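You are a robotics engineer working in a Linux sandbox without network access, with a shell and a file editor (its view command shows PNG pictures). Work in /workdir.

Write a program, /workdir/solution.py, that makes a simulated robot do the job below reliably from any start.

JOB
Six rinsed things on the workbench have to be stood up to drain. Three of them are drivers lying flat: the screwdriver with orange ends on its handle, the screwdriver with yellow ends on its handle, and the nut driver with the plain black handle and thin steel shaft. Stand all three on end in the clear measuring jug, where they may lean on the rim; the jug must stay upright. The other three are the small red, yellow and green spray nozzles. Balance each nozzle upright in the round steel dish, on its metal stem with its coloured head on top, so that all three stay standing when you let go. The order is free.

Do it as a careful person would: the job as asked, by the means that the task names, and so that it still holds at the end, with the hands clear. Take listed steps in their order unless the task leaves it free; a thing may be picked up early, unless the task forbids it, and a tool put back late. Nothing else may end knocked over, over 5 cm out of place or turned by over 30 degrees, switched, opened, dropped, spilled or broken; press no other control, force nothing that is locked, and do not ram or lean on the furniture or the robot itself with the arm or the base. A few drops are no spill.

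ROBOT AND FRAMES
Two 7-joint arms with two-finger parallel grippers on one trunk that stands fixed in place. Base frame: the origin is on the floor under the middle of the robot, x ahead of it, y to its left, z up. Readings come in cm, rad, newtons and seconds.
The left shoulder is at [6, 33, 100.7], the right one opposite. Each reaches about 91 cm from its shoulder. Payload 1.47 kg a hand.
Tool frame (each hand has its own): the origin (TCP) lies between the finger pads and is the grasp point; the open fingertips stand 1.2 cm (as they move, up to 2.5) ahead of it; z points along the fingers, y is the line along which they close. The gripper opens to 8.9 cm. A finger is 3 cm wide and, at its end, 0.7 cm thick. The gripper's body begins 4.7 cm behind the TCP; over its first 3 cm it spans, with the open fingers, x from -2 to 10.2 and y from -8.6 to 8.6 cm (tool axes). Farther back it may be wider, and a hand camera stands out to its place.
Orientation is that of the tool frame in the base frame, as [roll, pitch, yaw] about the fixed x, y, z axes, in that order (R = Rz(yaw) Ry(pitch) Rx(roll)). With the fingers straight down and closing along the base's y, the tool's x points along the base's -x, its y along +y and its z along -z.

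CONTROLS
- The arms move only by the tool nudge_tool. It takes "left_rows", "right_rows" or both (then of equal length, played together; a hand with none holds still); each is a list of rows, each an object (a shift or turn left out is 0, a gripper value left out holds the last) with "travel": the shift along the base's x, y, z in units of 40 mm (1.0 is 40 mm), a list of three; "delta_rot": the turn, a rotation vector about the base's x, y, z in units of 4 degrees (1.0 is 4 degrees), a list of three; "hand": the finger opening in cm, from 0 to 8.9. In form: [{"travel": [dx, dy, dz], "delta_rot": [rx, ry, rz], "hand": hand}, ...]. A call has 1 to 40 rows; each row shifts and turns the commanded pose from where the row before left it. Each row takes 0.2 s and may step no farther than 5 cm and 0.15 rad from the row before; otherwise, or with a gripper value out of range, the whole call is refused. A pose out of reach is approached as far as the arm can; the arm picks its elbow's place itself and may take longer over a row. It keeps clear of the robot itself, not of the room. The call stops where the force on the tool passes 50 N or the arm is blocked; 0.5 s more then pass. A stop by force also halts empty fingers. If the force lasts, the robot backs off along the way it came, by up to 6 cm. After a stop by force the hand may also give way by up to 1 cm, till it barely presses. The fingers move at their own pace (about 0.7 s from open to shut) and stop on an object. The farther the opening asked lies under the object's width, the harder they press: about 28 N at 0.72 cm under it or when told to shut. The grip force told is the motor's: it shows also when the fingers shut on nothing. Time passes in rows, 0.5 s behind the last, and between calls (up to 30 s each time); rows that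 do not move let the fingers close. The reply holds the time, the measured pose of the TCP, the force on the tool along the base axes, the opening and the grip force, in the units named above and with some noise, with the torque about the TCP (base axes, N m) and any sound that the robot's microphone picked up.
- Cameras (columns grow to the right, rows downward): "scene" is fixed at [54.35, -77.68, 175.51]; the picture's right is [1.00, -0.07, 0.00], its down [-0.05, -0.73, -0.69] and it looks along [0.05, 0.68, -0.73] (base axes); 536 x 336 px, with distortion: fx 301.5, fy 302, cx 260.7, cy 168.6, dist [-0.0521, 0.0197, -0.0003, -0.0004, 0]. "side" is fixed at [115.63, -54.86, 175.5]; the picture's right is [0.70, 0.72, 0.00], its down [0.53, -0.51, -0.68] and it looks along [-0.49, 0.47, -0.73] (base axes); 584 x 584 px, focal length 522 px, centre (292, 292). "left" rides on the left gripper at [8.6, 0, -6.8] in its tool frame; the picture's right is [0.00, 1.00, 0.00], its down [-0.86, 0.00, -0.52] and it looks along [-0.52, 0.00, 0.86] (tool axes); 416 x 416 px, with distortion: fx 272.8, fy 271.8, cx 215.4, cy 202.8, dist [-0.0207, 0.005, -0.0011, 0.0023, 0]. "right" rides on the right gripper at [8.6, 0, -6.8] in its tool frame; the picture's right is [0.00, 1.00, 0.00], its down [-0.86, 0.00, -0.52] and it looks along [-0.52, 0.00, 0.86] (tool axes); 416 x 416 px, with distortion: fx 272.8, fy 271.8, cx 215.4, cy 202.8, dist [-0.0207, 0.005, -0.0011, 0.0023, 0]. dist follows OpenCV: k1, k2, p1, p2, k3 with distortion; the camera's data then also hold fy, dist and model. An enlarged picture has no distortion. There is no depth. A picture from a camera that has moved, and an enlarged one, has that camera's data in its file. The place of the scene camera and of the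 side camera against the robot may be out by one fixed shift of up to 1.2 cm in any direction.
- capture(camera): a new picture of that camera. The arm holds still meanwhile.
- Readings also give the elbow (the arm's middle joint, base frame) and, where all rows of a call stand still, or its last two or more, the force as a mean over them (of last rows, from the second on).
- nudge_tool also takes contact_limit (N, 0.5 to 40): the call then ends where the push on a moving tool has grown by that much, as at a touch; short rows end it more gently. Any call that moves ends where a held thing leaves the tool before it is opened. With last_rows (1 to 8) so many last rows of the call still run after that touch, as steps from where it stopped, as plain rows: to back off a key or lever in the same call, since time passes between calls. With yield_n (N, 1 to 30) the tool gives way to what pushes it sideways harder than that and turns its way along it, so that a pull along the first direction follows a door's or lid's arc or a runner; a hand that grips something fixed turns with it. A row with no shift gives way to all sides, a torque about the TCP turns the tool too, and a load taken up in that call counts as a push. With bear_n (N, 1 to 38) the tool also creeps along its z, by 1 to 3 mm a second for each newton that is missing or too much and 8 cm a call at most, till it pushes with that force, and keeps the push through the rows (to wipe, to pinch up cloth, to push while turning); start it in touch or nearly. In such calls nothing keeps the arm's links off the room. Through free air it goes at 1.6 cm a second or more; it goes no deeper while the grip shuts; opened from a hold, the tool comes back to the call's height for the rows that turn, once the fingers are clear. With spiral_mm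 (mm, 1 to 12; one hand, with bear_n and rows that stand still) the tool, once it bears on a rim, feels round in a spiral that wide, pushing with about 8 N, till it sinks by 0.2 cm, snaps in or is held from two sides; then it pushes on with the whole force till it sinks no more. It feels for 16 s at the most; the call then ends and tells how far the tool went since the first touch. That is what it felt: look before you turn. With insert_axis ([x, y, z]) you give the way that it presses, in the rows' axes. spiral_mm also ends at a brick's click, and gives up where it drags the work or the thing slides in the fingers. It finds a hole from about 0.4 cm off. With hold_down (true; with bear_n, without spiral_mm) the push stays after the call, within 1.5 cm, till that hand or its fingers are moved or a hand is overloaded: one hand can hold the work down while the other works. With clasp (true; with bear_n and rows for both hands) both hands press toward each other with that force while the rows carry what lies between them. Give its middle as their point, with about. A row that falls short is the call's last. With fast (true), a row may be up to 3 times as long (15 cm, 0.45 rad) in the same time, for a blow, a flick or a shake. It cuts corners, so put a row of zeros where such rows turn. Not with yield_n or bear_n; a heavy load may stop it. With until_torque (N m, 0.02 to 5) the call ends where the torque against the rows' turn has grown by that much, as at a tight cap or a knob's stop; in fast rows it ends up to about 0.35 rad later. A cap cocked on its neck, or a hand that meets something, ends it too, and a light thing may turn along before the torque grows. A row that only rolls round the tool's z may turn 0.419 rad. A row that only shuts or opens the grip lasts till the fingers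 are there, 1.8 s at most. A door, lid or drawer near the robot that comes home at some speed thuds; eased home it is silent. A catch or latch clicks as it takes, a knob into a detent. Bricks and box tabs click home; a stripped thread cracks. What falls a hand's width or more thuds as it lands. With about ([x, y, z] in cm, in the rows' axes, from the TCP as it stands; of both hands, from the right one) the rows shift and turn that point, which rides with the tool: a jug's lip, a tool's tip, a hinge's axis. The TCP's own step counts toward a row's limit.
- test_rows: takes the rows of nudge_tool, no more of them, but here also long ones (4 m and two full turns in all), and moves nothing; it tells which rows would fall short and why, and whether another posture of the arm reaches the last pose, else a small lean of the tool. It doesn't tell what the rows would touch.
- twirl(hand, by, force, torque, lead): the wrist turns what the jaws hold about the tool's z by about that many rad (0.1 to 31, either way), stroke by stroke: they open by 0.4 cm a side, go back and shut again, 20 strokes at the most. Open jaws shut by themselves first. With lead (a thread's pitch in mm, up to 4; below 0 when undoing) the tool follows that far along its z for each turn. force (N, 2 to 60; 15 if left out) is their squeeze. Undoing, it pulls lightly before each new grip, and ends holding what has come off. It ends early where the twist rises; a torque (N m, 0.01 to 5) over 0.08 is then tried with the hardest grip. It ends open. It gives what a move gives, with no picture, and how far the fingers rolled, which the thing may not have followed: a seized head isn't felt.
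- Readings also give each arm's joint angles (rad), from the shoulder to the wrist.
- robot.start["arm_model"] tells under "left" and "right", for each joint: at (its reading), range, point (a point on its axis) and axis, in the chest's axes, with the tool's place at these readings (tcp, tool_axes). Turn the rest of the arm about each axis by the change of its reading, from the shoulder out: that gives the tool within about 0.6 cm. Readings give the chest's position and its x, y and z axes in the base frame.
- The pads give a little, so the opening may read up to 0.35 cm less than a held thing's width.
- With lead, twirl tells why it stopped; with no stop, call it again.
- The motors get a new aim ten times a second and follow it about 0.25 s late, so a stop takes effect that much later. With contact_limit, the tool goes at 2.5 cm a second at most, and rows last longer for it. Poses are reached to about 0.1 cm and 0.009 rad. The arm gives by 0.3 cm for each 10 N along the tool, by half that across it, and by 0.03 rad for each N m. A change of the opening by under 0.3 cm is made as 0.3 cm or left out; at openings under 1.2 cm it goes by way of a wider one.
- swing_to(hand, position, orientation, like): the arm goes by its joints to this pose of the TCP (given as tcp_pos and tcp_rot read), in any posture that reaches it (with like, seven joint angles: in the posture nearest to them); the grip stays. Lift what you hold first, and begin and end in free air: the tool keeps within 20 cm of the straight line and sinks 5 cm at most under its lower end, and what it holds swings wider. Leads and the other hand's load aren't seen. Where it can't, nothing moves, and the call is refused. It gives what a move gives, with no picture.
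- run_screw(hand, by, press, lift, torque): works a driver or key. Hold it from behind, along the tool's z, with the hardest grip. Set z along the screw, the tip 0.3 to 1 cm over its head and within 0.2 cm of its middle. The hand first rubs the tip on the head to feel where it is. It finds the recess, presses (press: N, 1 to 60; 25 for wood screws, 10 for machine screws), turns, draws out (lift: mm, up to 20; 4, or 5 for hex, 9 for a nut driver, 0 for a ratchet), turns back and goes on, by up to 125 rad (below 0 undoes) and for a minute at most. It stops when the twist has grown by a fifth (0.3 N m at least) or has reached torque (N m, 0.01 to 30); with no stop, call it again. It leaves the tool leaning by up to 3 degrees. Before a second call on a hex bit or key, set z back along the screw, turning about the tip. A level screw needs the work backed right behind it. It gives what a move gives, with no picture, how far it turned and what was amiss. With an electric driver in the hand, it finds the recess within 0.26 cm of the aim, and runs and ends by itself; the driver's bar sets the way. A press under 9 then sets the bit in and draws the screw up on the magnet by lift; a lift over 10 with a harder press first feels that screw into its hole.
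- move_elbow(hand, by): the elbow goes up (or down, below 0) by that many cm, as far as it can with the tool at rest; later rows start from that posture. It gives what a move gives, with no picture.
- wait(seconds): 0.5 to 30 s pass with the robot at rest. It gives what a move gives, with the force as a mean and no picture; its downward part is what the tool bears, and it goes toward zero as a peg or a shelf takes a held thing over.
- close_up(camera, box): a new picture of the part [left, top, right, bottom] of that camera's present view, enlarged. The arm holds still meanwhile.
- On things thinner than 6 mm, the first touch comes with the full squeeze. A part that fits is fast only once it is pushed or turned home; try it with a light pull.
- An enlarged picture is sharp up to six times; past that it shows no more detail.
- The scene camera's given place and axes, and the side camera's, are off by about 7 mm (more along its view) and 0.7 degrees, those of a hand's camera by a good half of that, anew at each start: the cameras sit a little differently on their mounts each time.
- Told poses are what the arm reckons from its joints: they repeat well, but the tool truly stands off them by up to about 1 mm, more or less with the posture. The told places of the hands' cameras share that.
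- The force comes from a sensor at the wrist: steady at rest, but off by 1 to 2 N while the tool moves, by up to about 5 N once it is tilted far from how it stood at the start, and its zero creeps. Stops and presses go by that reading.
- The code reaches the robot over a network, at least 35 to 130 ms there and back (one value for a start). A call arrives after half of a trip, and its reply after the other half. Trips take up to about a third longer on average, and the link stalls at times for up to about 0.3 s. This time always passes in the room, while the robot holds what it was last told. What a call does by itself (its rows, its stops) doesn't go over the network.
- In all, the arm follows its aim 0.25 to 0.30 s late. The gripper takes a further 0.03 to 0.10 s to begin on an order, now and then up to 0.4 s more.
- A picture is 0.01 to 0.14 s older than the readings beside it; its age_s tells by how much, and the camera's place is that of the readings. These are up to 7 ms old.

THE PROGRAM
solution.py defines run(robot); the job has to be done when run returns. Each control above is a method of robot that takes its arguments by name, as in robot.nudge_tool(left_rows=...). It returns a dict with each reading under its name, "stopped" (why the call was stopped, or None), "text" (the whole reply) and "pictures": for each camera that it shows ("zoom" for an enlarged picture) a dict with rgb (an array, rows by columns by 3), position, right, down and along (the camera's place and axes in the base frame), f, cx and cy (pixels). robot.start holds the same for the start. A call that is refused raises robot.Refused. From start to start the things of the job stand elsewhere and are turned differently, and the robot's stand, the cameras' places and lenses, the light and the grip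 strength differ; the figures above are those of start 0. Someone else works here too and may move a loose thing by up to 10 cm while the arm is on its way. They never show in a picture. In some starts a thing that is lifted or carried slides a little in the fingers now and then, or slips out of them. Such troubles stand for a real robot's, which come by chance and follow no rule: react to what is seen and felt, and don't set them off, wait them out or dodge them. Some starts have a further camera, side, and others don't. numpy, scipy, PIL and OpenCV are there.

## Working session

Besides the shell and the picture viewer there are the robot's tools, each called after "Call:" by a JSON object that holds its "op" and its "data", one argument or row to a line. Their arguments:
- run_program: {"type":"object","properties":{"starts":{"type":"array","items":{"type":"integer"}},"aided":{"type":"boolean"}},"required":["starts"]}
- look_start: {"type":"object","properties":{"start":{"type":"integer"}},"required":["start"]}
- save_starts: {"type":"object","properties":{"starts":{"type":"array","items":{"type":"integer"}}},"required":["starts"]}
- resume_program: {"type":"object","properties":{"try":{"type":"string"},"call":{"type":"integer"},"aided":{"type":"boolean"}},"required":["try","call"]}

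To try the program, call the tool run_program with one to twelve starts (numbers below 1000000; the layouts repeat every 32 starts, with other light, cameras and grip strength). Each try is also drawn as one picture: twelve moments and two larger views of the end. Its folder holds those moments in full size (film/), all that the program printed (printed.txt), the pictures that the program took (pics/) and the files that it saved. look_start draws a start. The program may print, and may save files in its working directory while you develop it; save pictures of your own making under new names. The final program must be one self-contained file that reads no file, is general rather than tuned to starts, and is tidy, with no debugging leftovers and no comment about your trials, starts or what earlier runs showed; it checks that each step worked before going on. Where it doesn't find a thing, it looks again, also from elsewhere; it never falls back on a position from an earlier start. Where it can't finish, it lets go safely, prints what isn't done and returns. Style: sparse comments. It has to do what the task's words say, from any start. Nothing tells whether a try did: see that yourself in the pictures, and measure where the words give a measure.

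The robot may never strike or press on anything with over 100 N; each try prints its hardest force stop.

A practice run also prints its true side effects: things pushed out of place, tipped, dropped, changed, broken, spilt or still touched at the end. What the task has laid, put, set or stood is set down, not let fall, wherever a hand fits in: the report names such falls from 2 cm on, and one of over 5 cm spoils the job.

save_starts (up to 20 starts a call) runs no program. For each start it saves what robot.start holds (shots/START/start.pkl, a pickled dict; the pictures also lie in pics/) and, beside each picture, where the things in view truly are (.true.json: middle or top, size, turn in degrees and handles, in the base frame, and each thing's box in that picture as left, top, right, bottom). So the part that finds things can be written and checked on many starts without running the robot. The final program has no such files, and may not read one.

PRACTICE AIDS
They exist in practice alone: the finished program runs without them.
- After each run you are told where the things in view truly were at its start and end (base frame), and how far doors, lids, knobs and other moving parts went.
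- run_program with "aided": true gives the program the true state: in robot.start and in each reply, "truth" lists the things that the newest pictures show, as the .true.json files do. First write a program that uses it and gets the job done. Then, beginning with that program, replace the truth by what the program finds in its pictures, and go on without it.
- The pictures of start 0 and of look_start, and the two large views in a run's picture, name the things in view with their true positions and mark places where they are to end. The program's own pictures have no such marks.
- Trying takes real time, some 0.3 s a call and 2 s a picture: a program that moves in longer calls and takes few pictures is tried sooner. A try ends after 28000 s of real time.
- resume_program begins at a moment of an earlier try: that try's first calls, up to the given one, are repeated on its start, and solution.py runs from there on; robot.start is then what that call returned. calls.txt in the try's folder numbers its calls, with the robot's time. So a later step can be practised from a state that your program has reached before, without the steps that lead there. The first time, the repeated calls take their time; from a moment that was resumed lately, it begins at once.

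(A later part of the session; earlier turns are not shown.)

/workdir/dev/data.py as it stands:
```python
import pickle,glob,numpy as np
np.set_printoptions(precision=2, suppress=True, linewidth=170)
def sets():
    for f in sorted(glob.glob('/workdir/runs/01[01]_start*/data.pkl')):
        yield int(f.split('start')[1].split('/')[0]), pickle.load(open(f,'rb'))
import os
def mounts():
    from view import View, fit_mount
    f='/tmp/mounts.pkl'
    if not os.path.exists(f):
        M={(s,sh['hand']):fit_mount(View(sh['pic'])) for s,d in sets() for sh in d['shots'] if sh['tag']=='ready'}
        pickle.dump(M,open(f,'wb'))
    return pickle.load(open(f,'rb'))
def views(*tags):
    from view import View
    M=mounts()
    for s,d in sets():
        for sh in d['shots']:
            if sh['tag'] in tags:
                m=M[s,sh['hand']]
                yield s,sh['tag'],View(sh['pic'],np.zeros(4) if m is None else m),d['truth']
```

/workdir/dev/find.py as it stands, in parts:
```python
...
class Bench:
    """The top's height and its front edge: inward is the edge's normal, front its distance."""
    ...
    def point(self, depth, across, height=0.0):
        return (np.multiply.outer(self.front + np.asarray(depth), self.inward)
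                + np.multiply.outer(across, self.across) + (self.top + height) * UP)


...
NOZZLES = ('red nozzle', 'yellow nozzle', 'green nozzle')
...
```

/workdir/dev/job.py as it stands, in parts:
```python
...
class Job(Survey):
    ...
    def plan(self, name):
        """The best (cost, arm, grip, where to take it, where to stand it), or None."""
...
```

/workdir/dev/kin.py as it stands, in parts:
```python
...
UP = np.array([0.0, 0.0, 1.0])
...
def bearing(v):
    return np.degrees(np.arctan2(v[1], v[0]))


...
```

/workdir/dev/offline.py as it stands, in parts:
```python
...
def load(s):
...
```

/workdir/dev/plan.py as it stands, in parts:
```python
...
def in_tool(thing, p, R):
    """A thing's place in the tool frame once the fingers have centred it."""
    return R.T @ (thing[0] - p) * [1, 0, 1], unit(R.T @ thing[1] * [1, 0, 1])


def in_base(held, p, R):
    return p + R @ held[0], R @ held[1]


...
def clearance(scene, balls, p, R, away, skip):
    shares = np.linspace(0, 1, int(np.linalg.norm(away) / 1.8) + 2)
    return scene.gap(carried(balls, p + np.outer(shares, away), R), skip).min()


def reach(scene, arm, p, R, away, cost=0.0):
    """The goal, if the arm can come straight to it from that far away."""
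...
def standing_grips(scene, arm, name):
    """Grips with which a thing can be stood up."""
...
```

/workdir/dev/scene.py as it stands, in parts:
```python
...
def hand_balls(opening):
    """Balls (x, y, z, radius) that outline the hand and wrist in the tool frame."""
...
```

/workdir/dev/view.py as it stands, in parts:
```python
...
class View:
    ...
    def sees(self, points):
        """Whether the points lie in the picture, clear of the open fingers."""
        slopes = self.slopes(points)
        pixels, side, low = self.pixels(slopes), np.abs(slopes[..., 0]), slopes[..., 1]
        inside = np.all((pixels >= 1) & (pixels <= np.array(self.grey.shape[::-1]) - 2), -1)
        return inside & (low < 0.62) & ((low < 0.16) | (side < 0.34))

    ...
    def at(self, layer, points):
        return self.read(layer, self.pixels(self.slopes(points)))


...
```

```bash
                                          for behind in behinds for pitch in (0, -10, 10, -20, 20, -30, 30)
                                          for roll in (0, -9, 9, -17, 17) for side in (1, -1)])
        places = free_places(scene, name, self.spans[name in NOZZLES]) if lying[1][2] > -0.9 else []
        for arm in self.by_reach(lying[0]):
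            picks = ((grip, reach(scene, arm, grip.p, grip.R, 7 * UP, grip.cost)) for grip in grips)
            picks = sorted(itertools.islice((pick for pick in picks if pick[1]), 8), key=lambda pick: pick[1].cost)
            for place in places if picks else ():
                scene.things[name] = place
                easy = any(reach(scene, arm, grip.p + 2 * unit(level(grip.p - arm.shoulder)), grip.R, 8 * UP)
                           for grip in standing_grips(scene, arm, name)[:3] if grip.cost < 1)
                scene.things[name] = lying
                spin = turn(UP, bearing(place[1]) - bearing(lying[1]))
                for grip, pick in picks if easy else ():
                    goal = reach(scene, arm, place[0] + spin @ (grip.p - lying[0]), spin @ grip.R, 7 * UP)
                    if goal and clearance(scene, hand_balls(grip.opening), goal.p, goal.R, goal.away, [name]) > 0.7:
                        note('turn plan', goal.p, bearing(place[1]))  # dev
                        self.park(self.other(arm))
                        self.take(arm, name, pick, grip.opening)
                        return self.lay_down(arm, goal)
        raise Trouble('there is no way to take it')

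    def see_held(self, arm, watcher, goal):
        """Brings the driver over the jug and measures how it sits in the fingers; returns the watcher's last picture."""
        p, views, poses = goal.p + goal.away, [], []
        aside = unit(np.cross(UP, p - watcher.pose()[0]))
        aside *= 5 * np.sign(aside @ (arm.shoulder - p))
        first = arm.solve(p + aside, goal.R, goal.q)
        self.go(arm, goal.q if first is None else first)
        for point in (p + aside, p):
            arm.line(point, goal.R, step=1.5)
            arm.rest()
            views.append(watcher.look())
            poses.append(arm.pose())
            dev_held(arm, poses[-1])  # dev
        held, quality = fit_held(views, poses, arm.load, arm.held)
        note('held', dev_centre(arm.load, held), held[1], 'was', arm.held[1], quality)  # dev
        if quality > 0.3:
            arm.held = held
        return views[-1]

    def stand_driver(self, name, arm, grip, pick, goal):
        scene, watcher = self.scene, self.other(arm)
        busy = np.concatenate([arm.body(q, arm.balls()) for q in np.linspace(pick.q, goal.q, 5)])
        q = watch_goal(scene, watcher, np.r_[busy, carried(arm.balls(), goal.p, goal.R)], goal.R)
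        if q is None:
            raise Trouble('the jug cannot be watched')
        arm.grip(grip.opening)
        self.go(arm, pick.q)
        self.go(watcher, q)
        tag('empty', name)  # dev
        before = watcher.look()
        note('jug', find_jug(before, scene.bench))  # dev
        self.take(arm, name, pick, grip.opening)
        avoid = []
        for _ in range(3):
            tag('carry', name, goal.cost, goal.R[:, 2], goal.q)  # dev
            view = self.see_held(arm, watcher, goal)
            note('jug', find_jug(view, scene.bench))  # dev
            goal = self.goal(arm, name, arm.held, avoid)
            if goal is None:
                raise Trouble('it does not fit in as it is held')
            self.go(arm, goal.q)
            if self.set_down(arm, goal, 1.3, 1.0):
                break
            arm.line(goal.p + goal.away, goal.R, step=1.0)
            avoid.append(bearing(goal.away))
        else:
            raise Trouble('it did not reach the bottom of the jug')
        self.let_go(arm)
        self.done.add(name)
        p = arm.pose()[0] + UP
        arm.line(p - 2 * goal.R[:, 2], step=0.6)
        arm.line(p - 6 * goal.R[:, 2], step=1.0)
        arm.line(p - 8 * goal.R[:, 2] + 8 * UP)
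        tag('stood', name)  # dev
        stand, quality = fit_standing(before, watcher.look(), scene.bench, scene.jug, name)
        note('stands', dev_centre(name, stand), 'was', dev_centre(name, scene.things[name]), quality)  # dev
        if quality > 0.3:
            scene.things[name] = stand

    def stand_nozzle(self, name, arm, grip, pick, goal):
        self.park(self.other(arm))
        self.take(arm, name, pick, grip.opening)
        goal = self.goal(arm, name, arm.held) or goal
        tag('carry', name, goal.cost, goal.R[:, 2], goal.q)  # dev
        self.go(arm, goal.q)
        view = arm.look()
        note('dish', find_dish(view, self.scene.bench))  # dev
        if not self.set_down(arm, goal, 1.2, 0.8):
            arm.line(goal.p + goal.away, goal.R)
            raise Trouble('it did not reach the bottom of the dish')
        self.let_go(arm)
        arm.line(arm.pose()[0] + 6 * UP, step=0.7)
        tag('stood', name)  # dev
        names = self.standing(NOZZLES) + [name]
        self.done -= set(names)
        self.measure_nozzles(self.hints['dish'] + HEAD_HEIGHT * UP, names)

    def stand(self, name):
        self.locate('jug' if name in DRIVERS else 'dish')
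        self.locate(name)
        if name in self.done:
            return
        plan = self.plan(name)
        if plan is None:
            self.turn_round(name)
            self.locate(name)
            plan = self.plan(name)
        if plan is None:
            raise Trouble('there is no way to take it')
        (self.stand_driver if name in DRIVERS else self.stand_nozzle)(name, *plan[1:])

    def recover(self):
        """Puts back what a hand still holds, and lifts the hands clear."""
        for arm in self.arms:
            if arm.load:
                self.lay_down(arm, self.source)
            p = arm.pose()[0]
            if p[2] < self.scene.bench.top + 8:
                arm.line(p + 7 * UP, step=1.0)

    def effort(self, name):
        if name not in self.scene.things or self.scene.jug is None:
            return 100
        plan = self.plan(name)
        return np.linalg.norm(self.scene.things[name][0][:2] - self.scene.jug[:2]) / 10 + (plan[0] if plan else 50)

    def work(self):
        self.prepare()
        across = self.scene.bench.across
        groups = [[self.scene.balls(name)[:, :3] @ across for name in names if name in self.scene.things]
                  + [[self.hints.get(vessel, np.zeros(3)) @ across]] for names, vessel in ((DRIVERS, 'jug'), (NOZZLES, 'dish'))]
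        self.spans = [(np.concatenate(group).min() - 2, np.concatenate(group).max() + 2) for group in groups]
        tries = dict.fromkeys([*DRIVERS, *NOZZLES], 0)
        while left := [name for name in tries if name not in self.done and tries[name] < 4]:
            drivers = [name for name in left if name in DRIVERS]
            name = min(drivers, key=lambda name: 20 * tries[name] + self.effort(name)) if drivers else min(left, key=tries.get)
            tries[name] += 1
            try:
                self.stand(name)
            except Trouble as trouble:
                print(f'{name}: {trouble}')
                note('TROUBLE', name, trouble)  # dev
                self.recover()
        tag('final')  # dev
        for arm in self.arms:
            self.park(arm)
        print('not done:', [name for name in tries if name not in self.done])


def run(robot):
    try:
        Job(robot).work()
    finally:  # dev
        dump()  # dev
E
python - <<'E'
s=open('kin.py').read()
s=s.replace("import itertools\n","import collections\nimport itertools\n")
open('kin.py','w').write(s)
s=open('build.py').read()
s=s.replace("'arm', 'job']","'arm', 'plan', 'survey', 'job']")
open('build.py','w').write(s)
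s=open('find.py').read()
s+='''

def find_stem(views, colour, head):
    """The direction from a lying nozzle's head to the foot of its stem."""
    raise Trouble('it lies')
'''
open('find.py','w').write(s)
s=open('devlog.py').read()
s=s.replace("""        if arm.load is not None and np.linalg.norm(c - p) < (14 if len(arm.load) > 5 else 4) and ('driver' if len(arm.load) > 5 else 'nozzle') in t['name']:
""","""        if arm.load and t['name'] == DEVNAME.get(arm.load, 'spray nozzle') and np.linalg.norm(c - p) < (16 if arm.load in DRIVERS else 4):
""")
s=s.replace("def truth_log","DEVNAME = {'orange screwdriver': 'cross screwdriver', 'yellow screwdriver': 'flat screwdriver', 'nut driver': 'nut driver'}\ndef truth_log")
s=s.replace("or arm.load is not None:","or arm.load:")
s+='''def dev_centre(name, held):
    return held[0] + held[1] * ((DRIVERS[name][1] - DRIVERS[name][0]) / 2 if name in DRIVERS else 0.97)
def dev_held(arm, pose):
    DEV['pics'][-1].update(holder=pose, held=arm.held, load=arm.load)
'''
open('devlog.py','w').write(s)
E
cat > offline.py <<'E'
import sys,pickle,json,glob,time,builtins
from job import *
import job,arm,survey,plan
np.set_printoptions(precision=2, suppress=True, linewidth=170)
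for m in (job,arm,survey,plan):
    m.note=lambda *a:None; m.tag=lambda *a:None
NAMES={'cross screwdriver':'orange screwdriver','flat screwdriver':'yellow screwdriver','nut driver':'nut driver'}
class Fake:
    def __init__(s,start): s.start=start
def load(s):
    d=pickle.load(open(f'/workdir/shots/{s}/start.pkl','rb'))
    T={}
    for f in glob.glob(f'/workdir/shots/{s}/pics/*.true.json'):
        for t in json.load(open(f)) if isinstance(json.load(open(f)),list) else json.load(open(f))['things']: T[(t['name'],tuple(t['centre']))]=t
    J=Job(Fake(d)); 
    facing=-45 if s==2 else 0
    inward=heading(facing)
    nz=iter(NOZZLES); things={}
    for t in T.values():
        c=np.array(t['centre'])
        if t['name'] in NAMES:
            n=NAMES[t['name']]; ax=heading(t['yaw']); things[n]=(np.r_[c[:2],87.55]-ax*(DRIVERS[n][1]-DRIVERS[n][0])/2,ax)
        elif 'nozzle' in t['name']: things[next(nz)]=(np.r_[c[:2],88.52],-UP)
        elif 'jug' in t['name']: jug=np.r_[c[:2]-1.45*heading(t['yaw'])[:2],t['yaw']]
        else: dish=c[:2]
    fronts={}
    for ss,dd in FR.items(): pass
    J.scene=Scene(Bench(86,facing,FR.get(s,58))); J.scene.jug=jug; J.scene.dish=dish; J.scene.things=things
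    J.hints={'jug':np.r_[jug[:2],100.5],'dish':np.r_[dish,87.4]}
    return J
FR={0:63,1:53,4:53,8:53,9:53,11:63,14:53,15:53,19:53,21:53,26:63,29:53}
if __name__=='__main__':
  for s in map(int,sys.argv[1:]) if sys.argv[1:] else range(32):
    J=load(s); t0=time.time(); sc=J.scene
    left=list(DRIVERS)
    print('==',s)
    while left:
        name=min(left,key=J.effort); left.remove(name)
        pl=J.plan(name)
        if pl is None: print('  ',name,'NO PLAN'); sc.things.pop(name); continue
        c,a,g,pk,goal=pl
        held=in_tool(sc.things[name],g.p,g.R)
        w=J.other(a)
        busy=np.concatenate([a.body(q,a.balls()) for q in np.linspace(pk.q,goal.q,5)])
        q=watch_goal(sc,w,np.r_[busy,carried(a.balls(),goal.p,goal.R)],goal.R)
        eye=None if q is None else (lambda p,R:p+R@LENS)(*w.forward(q)[:2])
        sc.things[name]=in_base(held,goal.p,goal.R); J.done.add(name)
        print('  ',name[:3],a.name[0],'pick %.1f pitch %.0f roll %.0f op %.1f J6/7 %s'%(pk.cost,np.degrees(np.arcsin(held[1][2])),np.degrees(np.arcsin(g.R[2,1])),g.opening,pk.q[5:]),'goal %.1f lean %.0f z %s J567 %s'%(goal.cost,bearing(goal.away),goal.R[:,2],goal.q[4:]),'watch',None if q is None else (eye[:2]-sc.jug[:2]).round())
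    out=[]
    for name in NOZZLES:
        pl=J.plan(name)
        if pl is None: out.append('NO PLAN'); continue
        c,a,g,pk,goal=pl
        sc.things[name]=in_base(in_tool(sc.things[name],g.p,g.R),goal.p,goal.R); J.done.add(name)
        out.append('%s %.1f %.1f'%(a.name[0],pk.cost,goal.cost))
    print('   nozzles',out,'%.0fs'%(time.time()-t0))
E
timeout 560 python offline.py 0 1 2 3 4 6 10 12 14 20 27 30
```

```text
== 0
   ora l pick 3.3 pitch 10 roll 8 op 4.4 J6/7 [ 1.03 -2.94] goal 1.1 lean -15 z [ 0.86 -0.26 -0.44] J567 [-0.02  0.27 -0.01] watch [ -9. -31.]
   yel l pick 1.9 pitch 24 roll 0 op 5.2 J6/7 [0.61 2.94] goal 1.3 lean 105 z [ 0.76 -0.63 -0.19] J567 [ 1.43  0.65 -1.36] watch [-20. -25.]
   nut driver NO PLAN
   nozzles ['r 0.3 1.0', 'r 0.3 1.9', 'r 0.3 5.2'] 14s
== 1
   ora l pick 0.4 pitch 17 roll 0 op 5.2 J6/7 [ 0.74 -2.77] goal 1.0 lean -30 z [ 0.76 -0.37 -0.54] J567 [-0.01  0.35 -0.01] watch [-14. -29.]
   yel l pick 0.0 pitch 17 roll 0 op 5.2 J6/7 [1.28 1.3 ] goal 1.3 lean -150 z [ 0.99 -0.08 -0.07] J567 [-1.69  0.73  1.62] watch [ -3. -32.]
   nut l pick 1.6 pitch 10 roll 0 op 4.4 J6/7 [1.59 1.4 ] goal 2.0 lean 90 z [ 0.68 -0.73  0.05] J567 [ 1.91  0.76 -1.76] watch [-24. -22.]
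   nozzles ['r 0.9 1.0', 'NO PLAN', 'r 0.3 3.1'] 7s
== 2
   ora r pick 1.8 pitch 17 roll 0 op 4.4 J6/7 [ 1.   -1.97] goal 0.5 lean -15 z [ 0.72 -0.44 -0.53] J567 [-0.79  0.59  0.89] watch [-1. 54.]
   yel r pick 0.1 pitch 17 roll 0 op 5.2 J6/7 [ 1.1  -1.96] goal 1.2 lean 105 z [ 0.85 -0.52 -0.09] J567 [-1.6   0.82  1.49] watch [ 1. 54.]
   nut r pick 0.6 pitch 24 roll 0 op 5.2 J6/7 [1.08 2.35] goal 2.3 lean -135 z [ 0.96  0.23 -0.12] J567 [ 1.54  0.88 -1.47] watch [-9. 44.]
   nozzles ['r 0.3 1.0', 'r 0.3 3.1', 'NO PLAN'] 23s
== 3
   nut l pick 0.6 pitch 24 roll 0 op 5.2 J6/7 [1.38 1.41] goal 0.7 lean 0 z [ 0.69 -0.37 -0.63] J567 [ 0.11  0.84 -0.05] watch [-12. -30.]
   ora l pick 2.8 pitch 17 roll 0 op 4.4 J6/7 [ 0.75 -2.92] goal 1.2 lean -120 z [ 0.99 -0.01 -0.17] J567 [-1.38  0.65  1.23] watch [ -2. -32.]
   yel l pick 1.6 pitch 17 roll 0 op 5.2 J6/7 [ 0.76 -2.94] goal 1.4 lean 120 z [ 0.71 -0.7  -0.03] J567 [ 1.83  0.56 -1.81] watch [-22. -23.]
   nozzles ['NO PLAN', 'r 0.3 1.0', 'r 0.3 3.1'] 7s
== 4
   ora l pick 2.8 pitch 17 roll 0 op 4.4 J6/7 [ 0.72 -2.89] goal 0.8 lean -75 z [ 0.93  0.02 -0.37] J567 [-1.22  0.65  1.15] watch [ -3. -38.]
   yel l pick 1.9 pitch 24 roll 0 op 5.2 J6/7 [ 0.53 -2.96] goal 0.9 lean 45 z [ 0.57 -0.72 -0.39] J567 [ 1.07  0.89 -0.96] watch [-22. -23.]
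   nut l pick 1.0 pitch 3 roll 0 op 5.2 J6/7 [1.54 0.74] goal 2.3 lean 165 z [0.94 0.27 0.19] J567 [-1.9   1.29  2.14] watch [ -0. -32.]
   nozzles ['r 0.3 1.3', 'r 1.1 3.9', 'r 0.3 5.5'] 16s
== 6
   ora l pick 1.0 pitch 3 roll 0 op 5.2 J6/7 [1.6  0.06] goal 1.5 lean -90 z [ 0.93 -0.33 -0.15] J567 [ 0.76 -0.45 -0.93] watch [-14. -35.]
   nut l pick 1.6 pitch 17 roll 0 op 5.2 J6/7 [0.77 2.94] goal 0.9 lean 30 z [ 0.64 -0.67 -0.37] J567 [ 1.03  0.79 -0.89] watch [-21. -24.]
   yel l pick 1.6 pitch -5 roll 0 op 5.2 J6/7 [ 1.29 -0.  ] goal 2.6 lean 150 z [0.74 0.65 0.18] J567 [-1.74  1.6   2.16] watch [ -4. -32.]
   nozzles ['r 0.3 0.9', 'r 0.3 1.2', 'NO PLAN'] 42s
== 10
   ora l pick 1.2 pitch 24 roll 0 op 5.2 J6/7 [ 0.56 -2.87] goal 0.7 lean -15 z [ 0.73 -0.24 -0.64] J567 [ 0.03  0.67 -0.03] watch [-10. -30.]
   yel l pick 1.6 pitch -5 roll 0 op 5.2 J6/7 [1.38 0.36] goal 1.8 lean -135 z [ 0.92 -0.34  0.21] J567 [ 0.24 -0.84 -0.47] watch [-11. -36.]
   nut l pick 0.6 pitch 17 roll 0 op 5.2 J6/7 [0.79 2.83] goal 1.9 lean 105 z [ 0.77 -0.64 -0.06] J567 [ 1.73  0.67 -1.63] watch [-20. -25.]
   nozzles ['r 0.3 1.0', 'r 0.3 3.1', 'NO PLAN'] 21s
== 12
   ora l pick 0.7 pitch 10 roll 0 op 5.2 J6/7 [ 1.4  -1.11] goal 1.6 lean -75 z [ 0.9  -0.28 -0.32] J567 [ 0.07  0.2  -0.06] watch [-12. -30.]
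   yel l pick 1.6 pitch -5 roll 0 op 5.2 J6/7 [1.35 0.  ] goal 1.1 lean 60 z [ 0.77 -0.62  0.14] J567 [ 1.97  0.54 -1.75] watch [-21. -24.]
   nut l pick 1.1 pitch 17 roll 0 op 5.2 J6/7 [0.76 2.94] goal 2.7 lean 180 z [ 1.   -0.01 -0.01] J567 [-1.85  0.51  1.9 ] watch [ -9. -31.]
   nozzles ['r 0.3 0.9', 'r 0.3 1.2', 'r 0.3 5.6'] 14s
== 14
   ora l pick 2.8 pitch 17 roll 0 op 4.4 J6/7 [ 0.72 -2.89] goal 1.4 lean -135 z [ 0.93 -0.33 -0.18] J567 [-2.02  0.14  1.79] watch [-14. -35.]
   yel l pick 1.9 pitch 24 roll 0 op 5.2 J6/7 [ 0.53 -2.96] goal 0.9 lean 30 z [ 0.56 -0.68 -0.47] J567 [ 0.89  0.92 -0.77] watch [-22. -24.]
   nut l pick 4.4 pitch -12 roll -8 op 5.2 J6/7 [ 1.   -0.49] goal 4.3 lean 120 z [ 0.67 -0.58  0.47] J567 [ 2.56  1.14 -2.44] watch [-22. -23.]
   nozzles ['r 0.3 1.0', 'r 0.3 3.1', 'r 0.3 5.6'] 16s
== 20
   ora l pick 1.2 pitch 24 roll 0 op 5.2 J6/7 [ 0.56 -2.87] goal 0.7 lean -15 z [ 0.73 -0.24 -0.64] J567 [ 0.03  0.67 -0.03] watch [-10. -30.]
   yel l pick 0.0 pitch 17 roll 0 op 5.2 J6/7 [0.77 2.58] goal 1.8 lean -150 z [ 0.96 -0.27 -0.1 ] J567 [-1.92  0.07  1.74] watch [ -9. -31.]
   nut l pick 1.6 pitch 17 roll 0 op 5.2 J6/7 [0.76 2.94] goal 3.0 lean 105 z [ 0.77 -0.64 -0.06] J567 [ 1.73  0.67 -1.63] watch [-20. -25.]
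   nozzles ['r 0.3 1.0', 'r 0.4 2.1', 'r 0.3 5.6'] 14s
== 27
   ora l pick 3.2 pitch 10 roll 8 op 4.4 J6/7 [ 0.97 -2.93] goal 1.0 lean -15 z [ 0.85 -0.29 -0.44] J567 [ 0.14  0.12 -0.13] watch [-10. -30.]
   yel l pick 1.7 pitch 17 roll 0 op 5.2 J6/7 [0.76 2.94] goal 2.2 lean -165 z [ 0.95 -0.29 -0.06] J567 [ 0.94 -0.47 -0.93] watch [-10. -31.]
   nut l pick 2.1 pitch -12 roll 0 op 5.2 J6/7 [ 1.28 -0.51] goal 3.0 lean 90 z [ 0.76 -0.53  0.37] J567 [ 2.44  1.01 -2.19] watch [-20. -25.]
   nozzles ['r 0.3 1.2', 'r 0.3 3.1', 'NO PLAN'] 23s
== 30
   ora l pick 0.4 pitch 17 roll 0 op 5.2 J6/7 [0.78 2.74] goal 1.4 lean -15 z [ 0.78 -0.31 -0.54] J567 [0.01 0.38 0.01] watch [-11. -30.]
   nut l pick 1.6 pitch 17 roll 0 op 5.2 J6/7 [0.76 2.94] goal 1.1 lean 75 z [ 0.7  -0.69 -0.16] J567 [ 1.5   0.73 -1.35] watch [-21. -24.]
   yellow screwdriver NO PLAN
   nozzles ['r 0.3 1.0', 'r 0.6 3.1', 'NO PLAN'] 31s
```

```bash
cd /workdir/dev; cat > /tmp/n.py <<'E'
import sys; sys.path.insert(0,'/workdir/dev')
from offline import *
for s in map(int,sys.argv[1:]):
    J=load(s); sc=J.scene; print('==',s,sc.dish,'jug',sc.jug, [sc.things[n][0][:2] for n in NOZZLES])
    for name in NOZZLES:
        t0=time.time(); pl=J.plan(name)
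        if pl is None:
            a=J.arms[1]; gs=standing_grips(sc,a,name); print('NO',len(gs),[reach(sc,a,g.p,g.R,8*UP) is not None for g in gs[:10]]); continue
        c,a,g,pk,goal=pl
        held=in_tool(sc.things[name],g.p,g.R)
        sc.things[name]=in_base(held,goal.p,goal.R); J.done.add(name)
        nat=bearing(np.r_[sc.dish,0]-a.shoulder); off=sc.things[name][0][:2]-sc.dish
        print(a.name,'cost %.1f %.1f'%(pk.cost,goal.cost),'r %.1f ang %.0f az %.0f tilt %.0f'%(np.hypot(*off),bearing(off)-nat,bearing(goal.R[:,0])-nat,np.degrees(np.arccos(-goal.R[2,2]))),'gap %.2f'%clearance(sc,hand_balls(3.2),goal.p,goal.R,6*UP,[name]),held[0],goal.q,'%.1fs'%(time.time()-t0))
E
python /tmp/n.py 1 3 6 10
```

```text
== 1 [ 59.5 -17.2] jug [ 62.13   5.18 -48.  ] [array([ 56.2, -28.8]), array([ 75.4, -47.1]), array([ 64.3, -42.2])]
right cost 0.9 1.0 r 2.0 ang -1 az 0 tilt 22 gap 1.93 [0.   0.   0.93] [ 0.29  0.11  0.    2.05  0.    0.6  -0.  ] 0.8s
NO 0 []
right cost 0.3 3.1 r 2.0 ang -181 az 0 tilt 22 gap 1.40 [0.   0.   0.93] [ 0.29 -0.02  0.    2.2  -0.    0.58  0.  ] 1.3s
== 3 [ 65.5 -29.6] jug [73.97  3.23 23.  ] [array([ 81.9, -13.4]), array([ 65.2, -45. ]), array([ 59.3, -55.3])]
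NO 0 []
right cost 0.3 1.0 r 2.0 ang -3 az -0 tilt 22 gap 1.90 [-0.   -0.    0.93] [ 0.05  0.23  0.    1.89  0.    0.64 -0.  ] 0.8s
right cost 0.3 3.1 r 2.0 ang -168 az -0 tilt 22 gap 1.26 [0.   0.   0.93] [ 0.05  0.1   0.    2.06  0.01  0.6  -0.01] 1.1s
== 6 [ 76. -13.] jug [ 67.49   9.54 153.  ] [array([ 60.5, -33.2]), array([ 71.7, -27.8]), array([ 60.1, -17.7])]
right cost 0.3 0.9 r 3.0 ang -181 az -0 tilt 22 gap 1.21 [ 0.   -0.    0.93] [ 0.28  0.5  -0.    1.49 -0.    0.76  0.  ] 0.7s
right cost 0.3 1.2 r 2.0 ang -1 az -0 tilt 22 gap 1.93 [-0.    0.    0.93] [ 0.28  0.71  0.    1.15 -0.    0.89 -0.  ] 0.5s
NO 90 [True, True, True, True, True, True, True, True, True, True]
== 10 [76.1 -9.4] jug [ 71.    11.95 -90.  ] [array([ 70.9, -22.8]), array([ 63.3, -45.3]), array([ 64. , -36.9])]
right cost 0.3 1.0 r 2.0 ang -4 az 0 tilt 22 gap 1.89 [-0.   -0.    0.93] [ 0.32  0.77  0.    1.05  0.    0.93 -0.  ] 0.9s
right cost 0.3 3.1 r 2.0 ang -169 az 0 tilt 22 gap 1.28 [ 0.   -0.    0.93] [ 0.32  0.59  0.    1.35  0.    0.81 -0.01] 1.2s
NO 90 [True, True, True, True, True, True, True, True, True, True]
```

```bash
cd /workdir/dev; cat > /tmp/o.py <<'E'
import sys; sys.path.insert(0,'/workdir/dev')
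from data import *; from find import *
FR={0:63,1:53,4:53,8:53,9:53,11:63,14:53,15:53,19:53,21:53,26:63,29:53}
out=[]
for S in (33,35,38,43):
    b=Bench(86,0,FR.get(S%32,58))
    depth,across=np.meshgrid(np.arange(45,-3,-0.15),np.arange(85,-85,-0.15),indexing='ij')
    P=b.point(depth,across,0.5); img=np.zeros(P.shape,np.float32); best=np.full(P.shape[:2],1e9)
    for s,tag,v,truth in views('drivers','jug','dish','nozzles','ready'):
        if s!=S: continue
        d=np.linalg.norm((P-v.eye)[...,:2],axis=-1)/ (v.eye[2]-86); m=v.sees(P)&(d<best)
        img[m]=(v.at(v.rgb,P)/v.dark*45)[m]; best[m]=d[m]
    img=np.clip(img,0,255).astype(np.uint8).copy()
    for dd in (0,20,25,30):
        y=int((45-dd)/0.15); img[y,::6]=(255,255,0); cv2.putText(img,str(dd),(0,y),0,0.4,(255,255,0))
    for a in range(-80,81,20):
        x=int((85-a)/0.15); cv2.putText(img,str(a),(x,315),0,0.4,(0,255,0))
    out.append(img)
cv2.imwrite('/workdir/m.png',np.vstack(out)[...,::-1])
E
python /tmp/o.py
```

```text
(no output)
```

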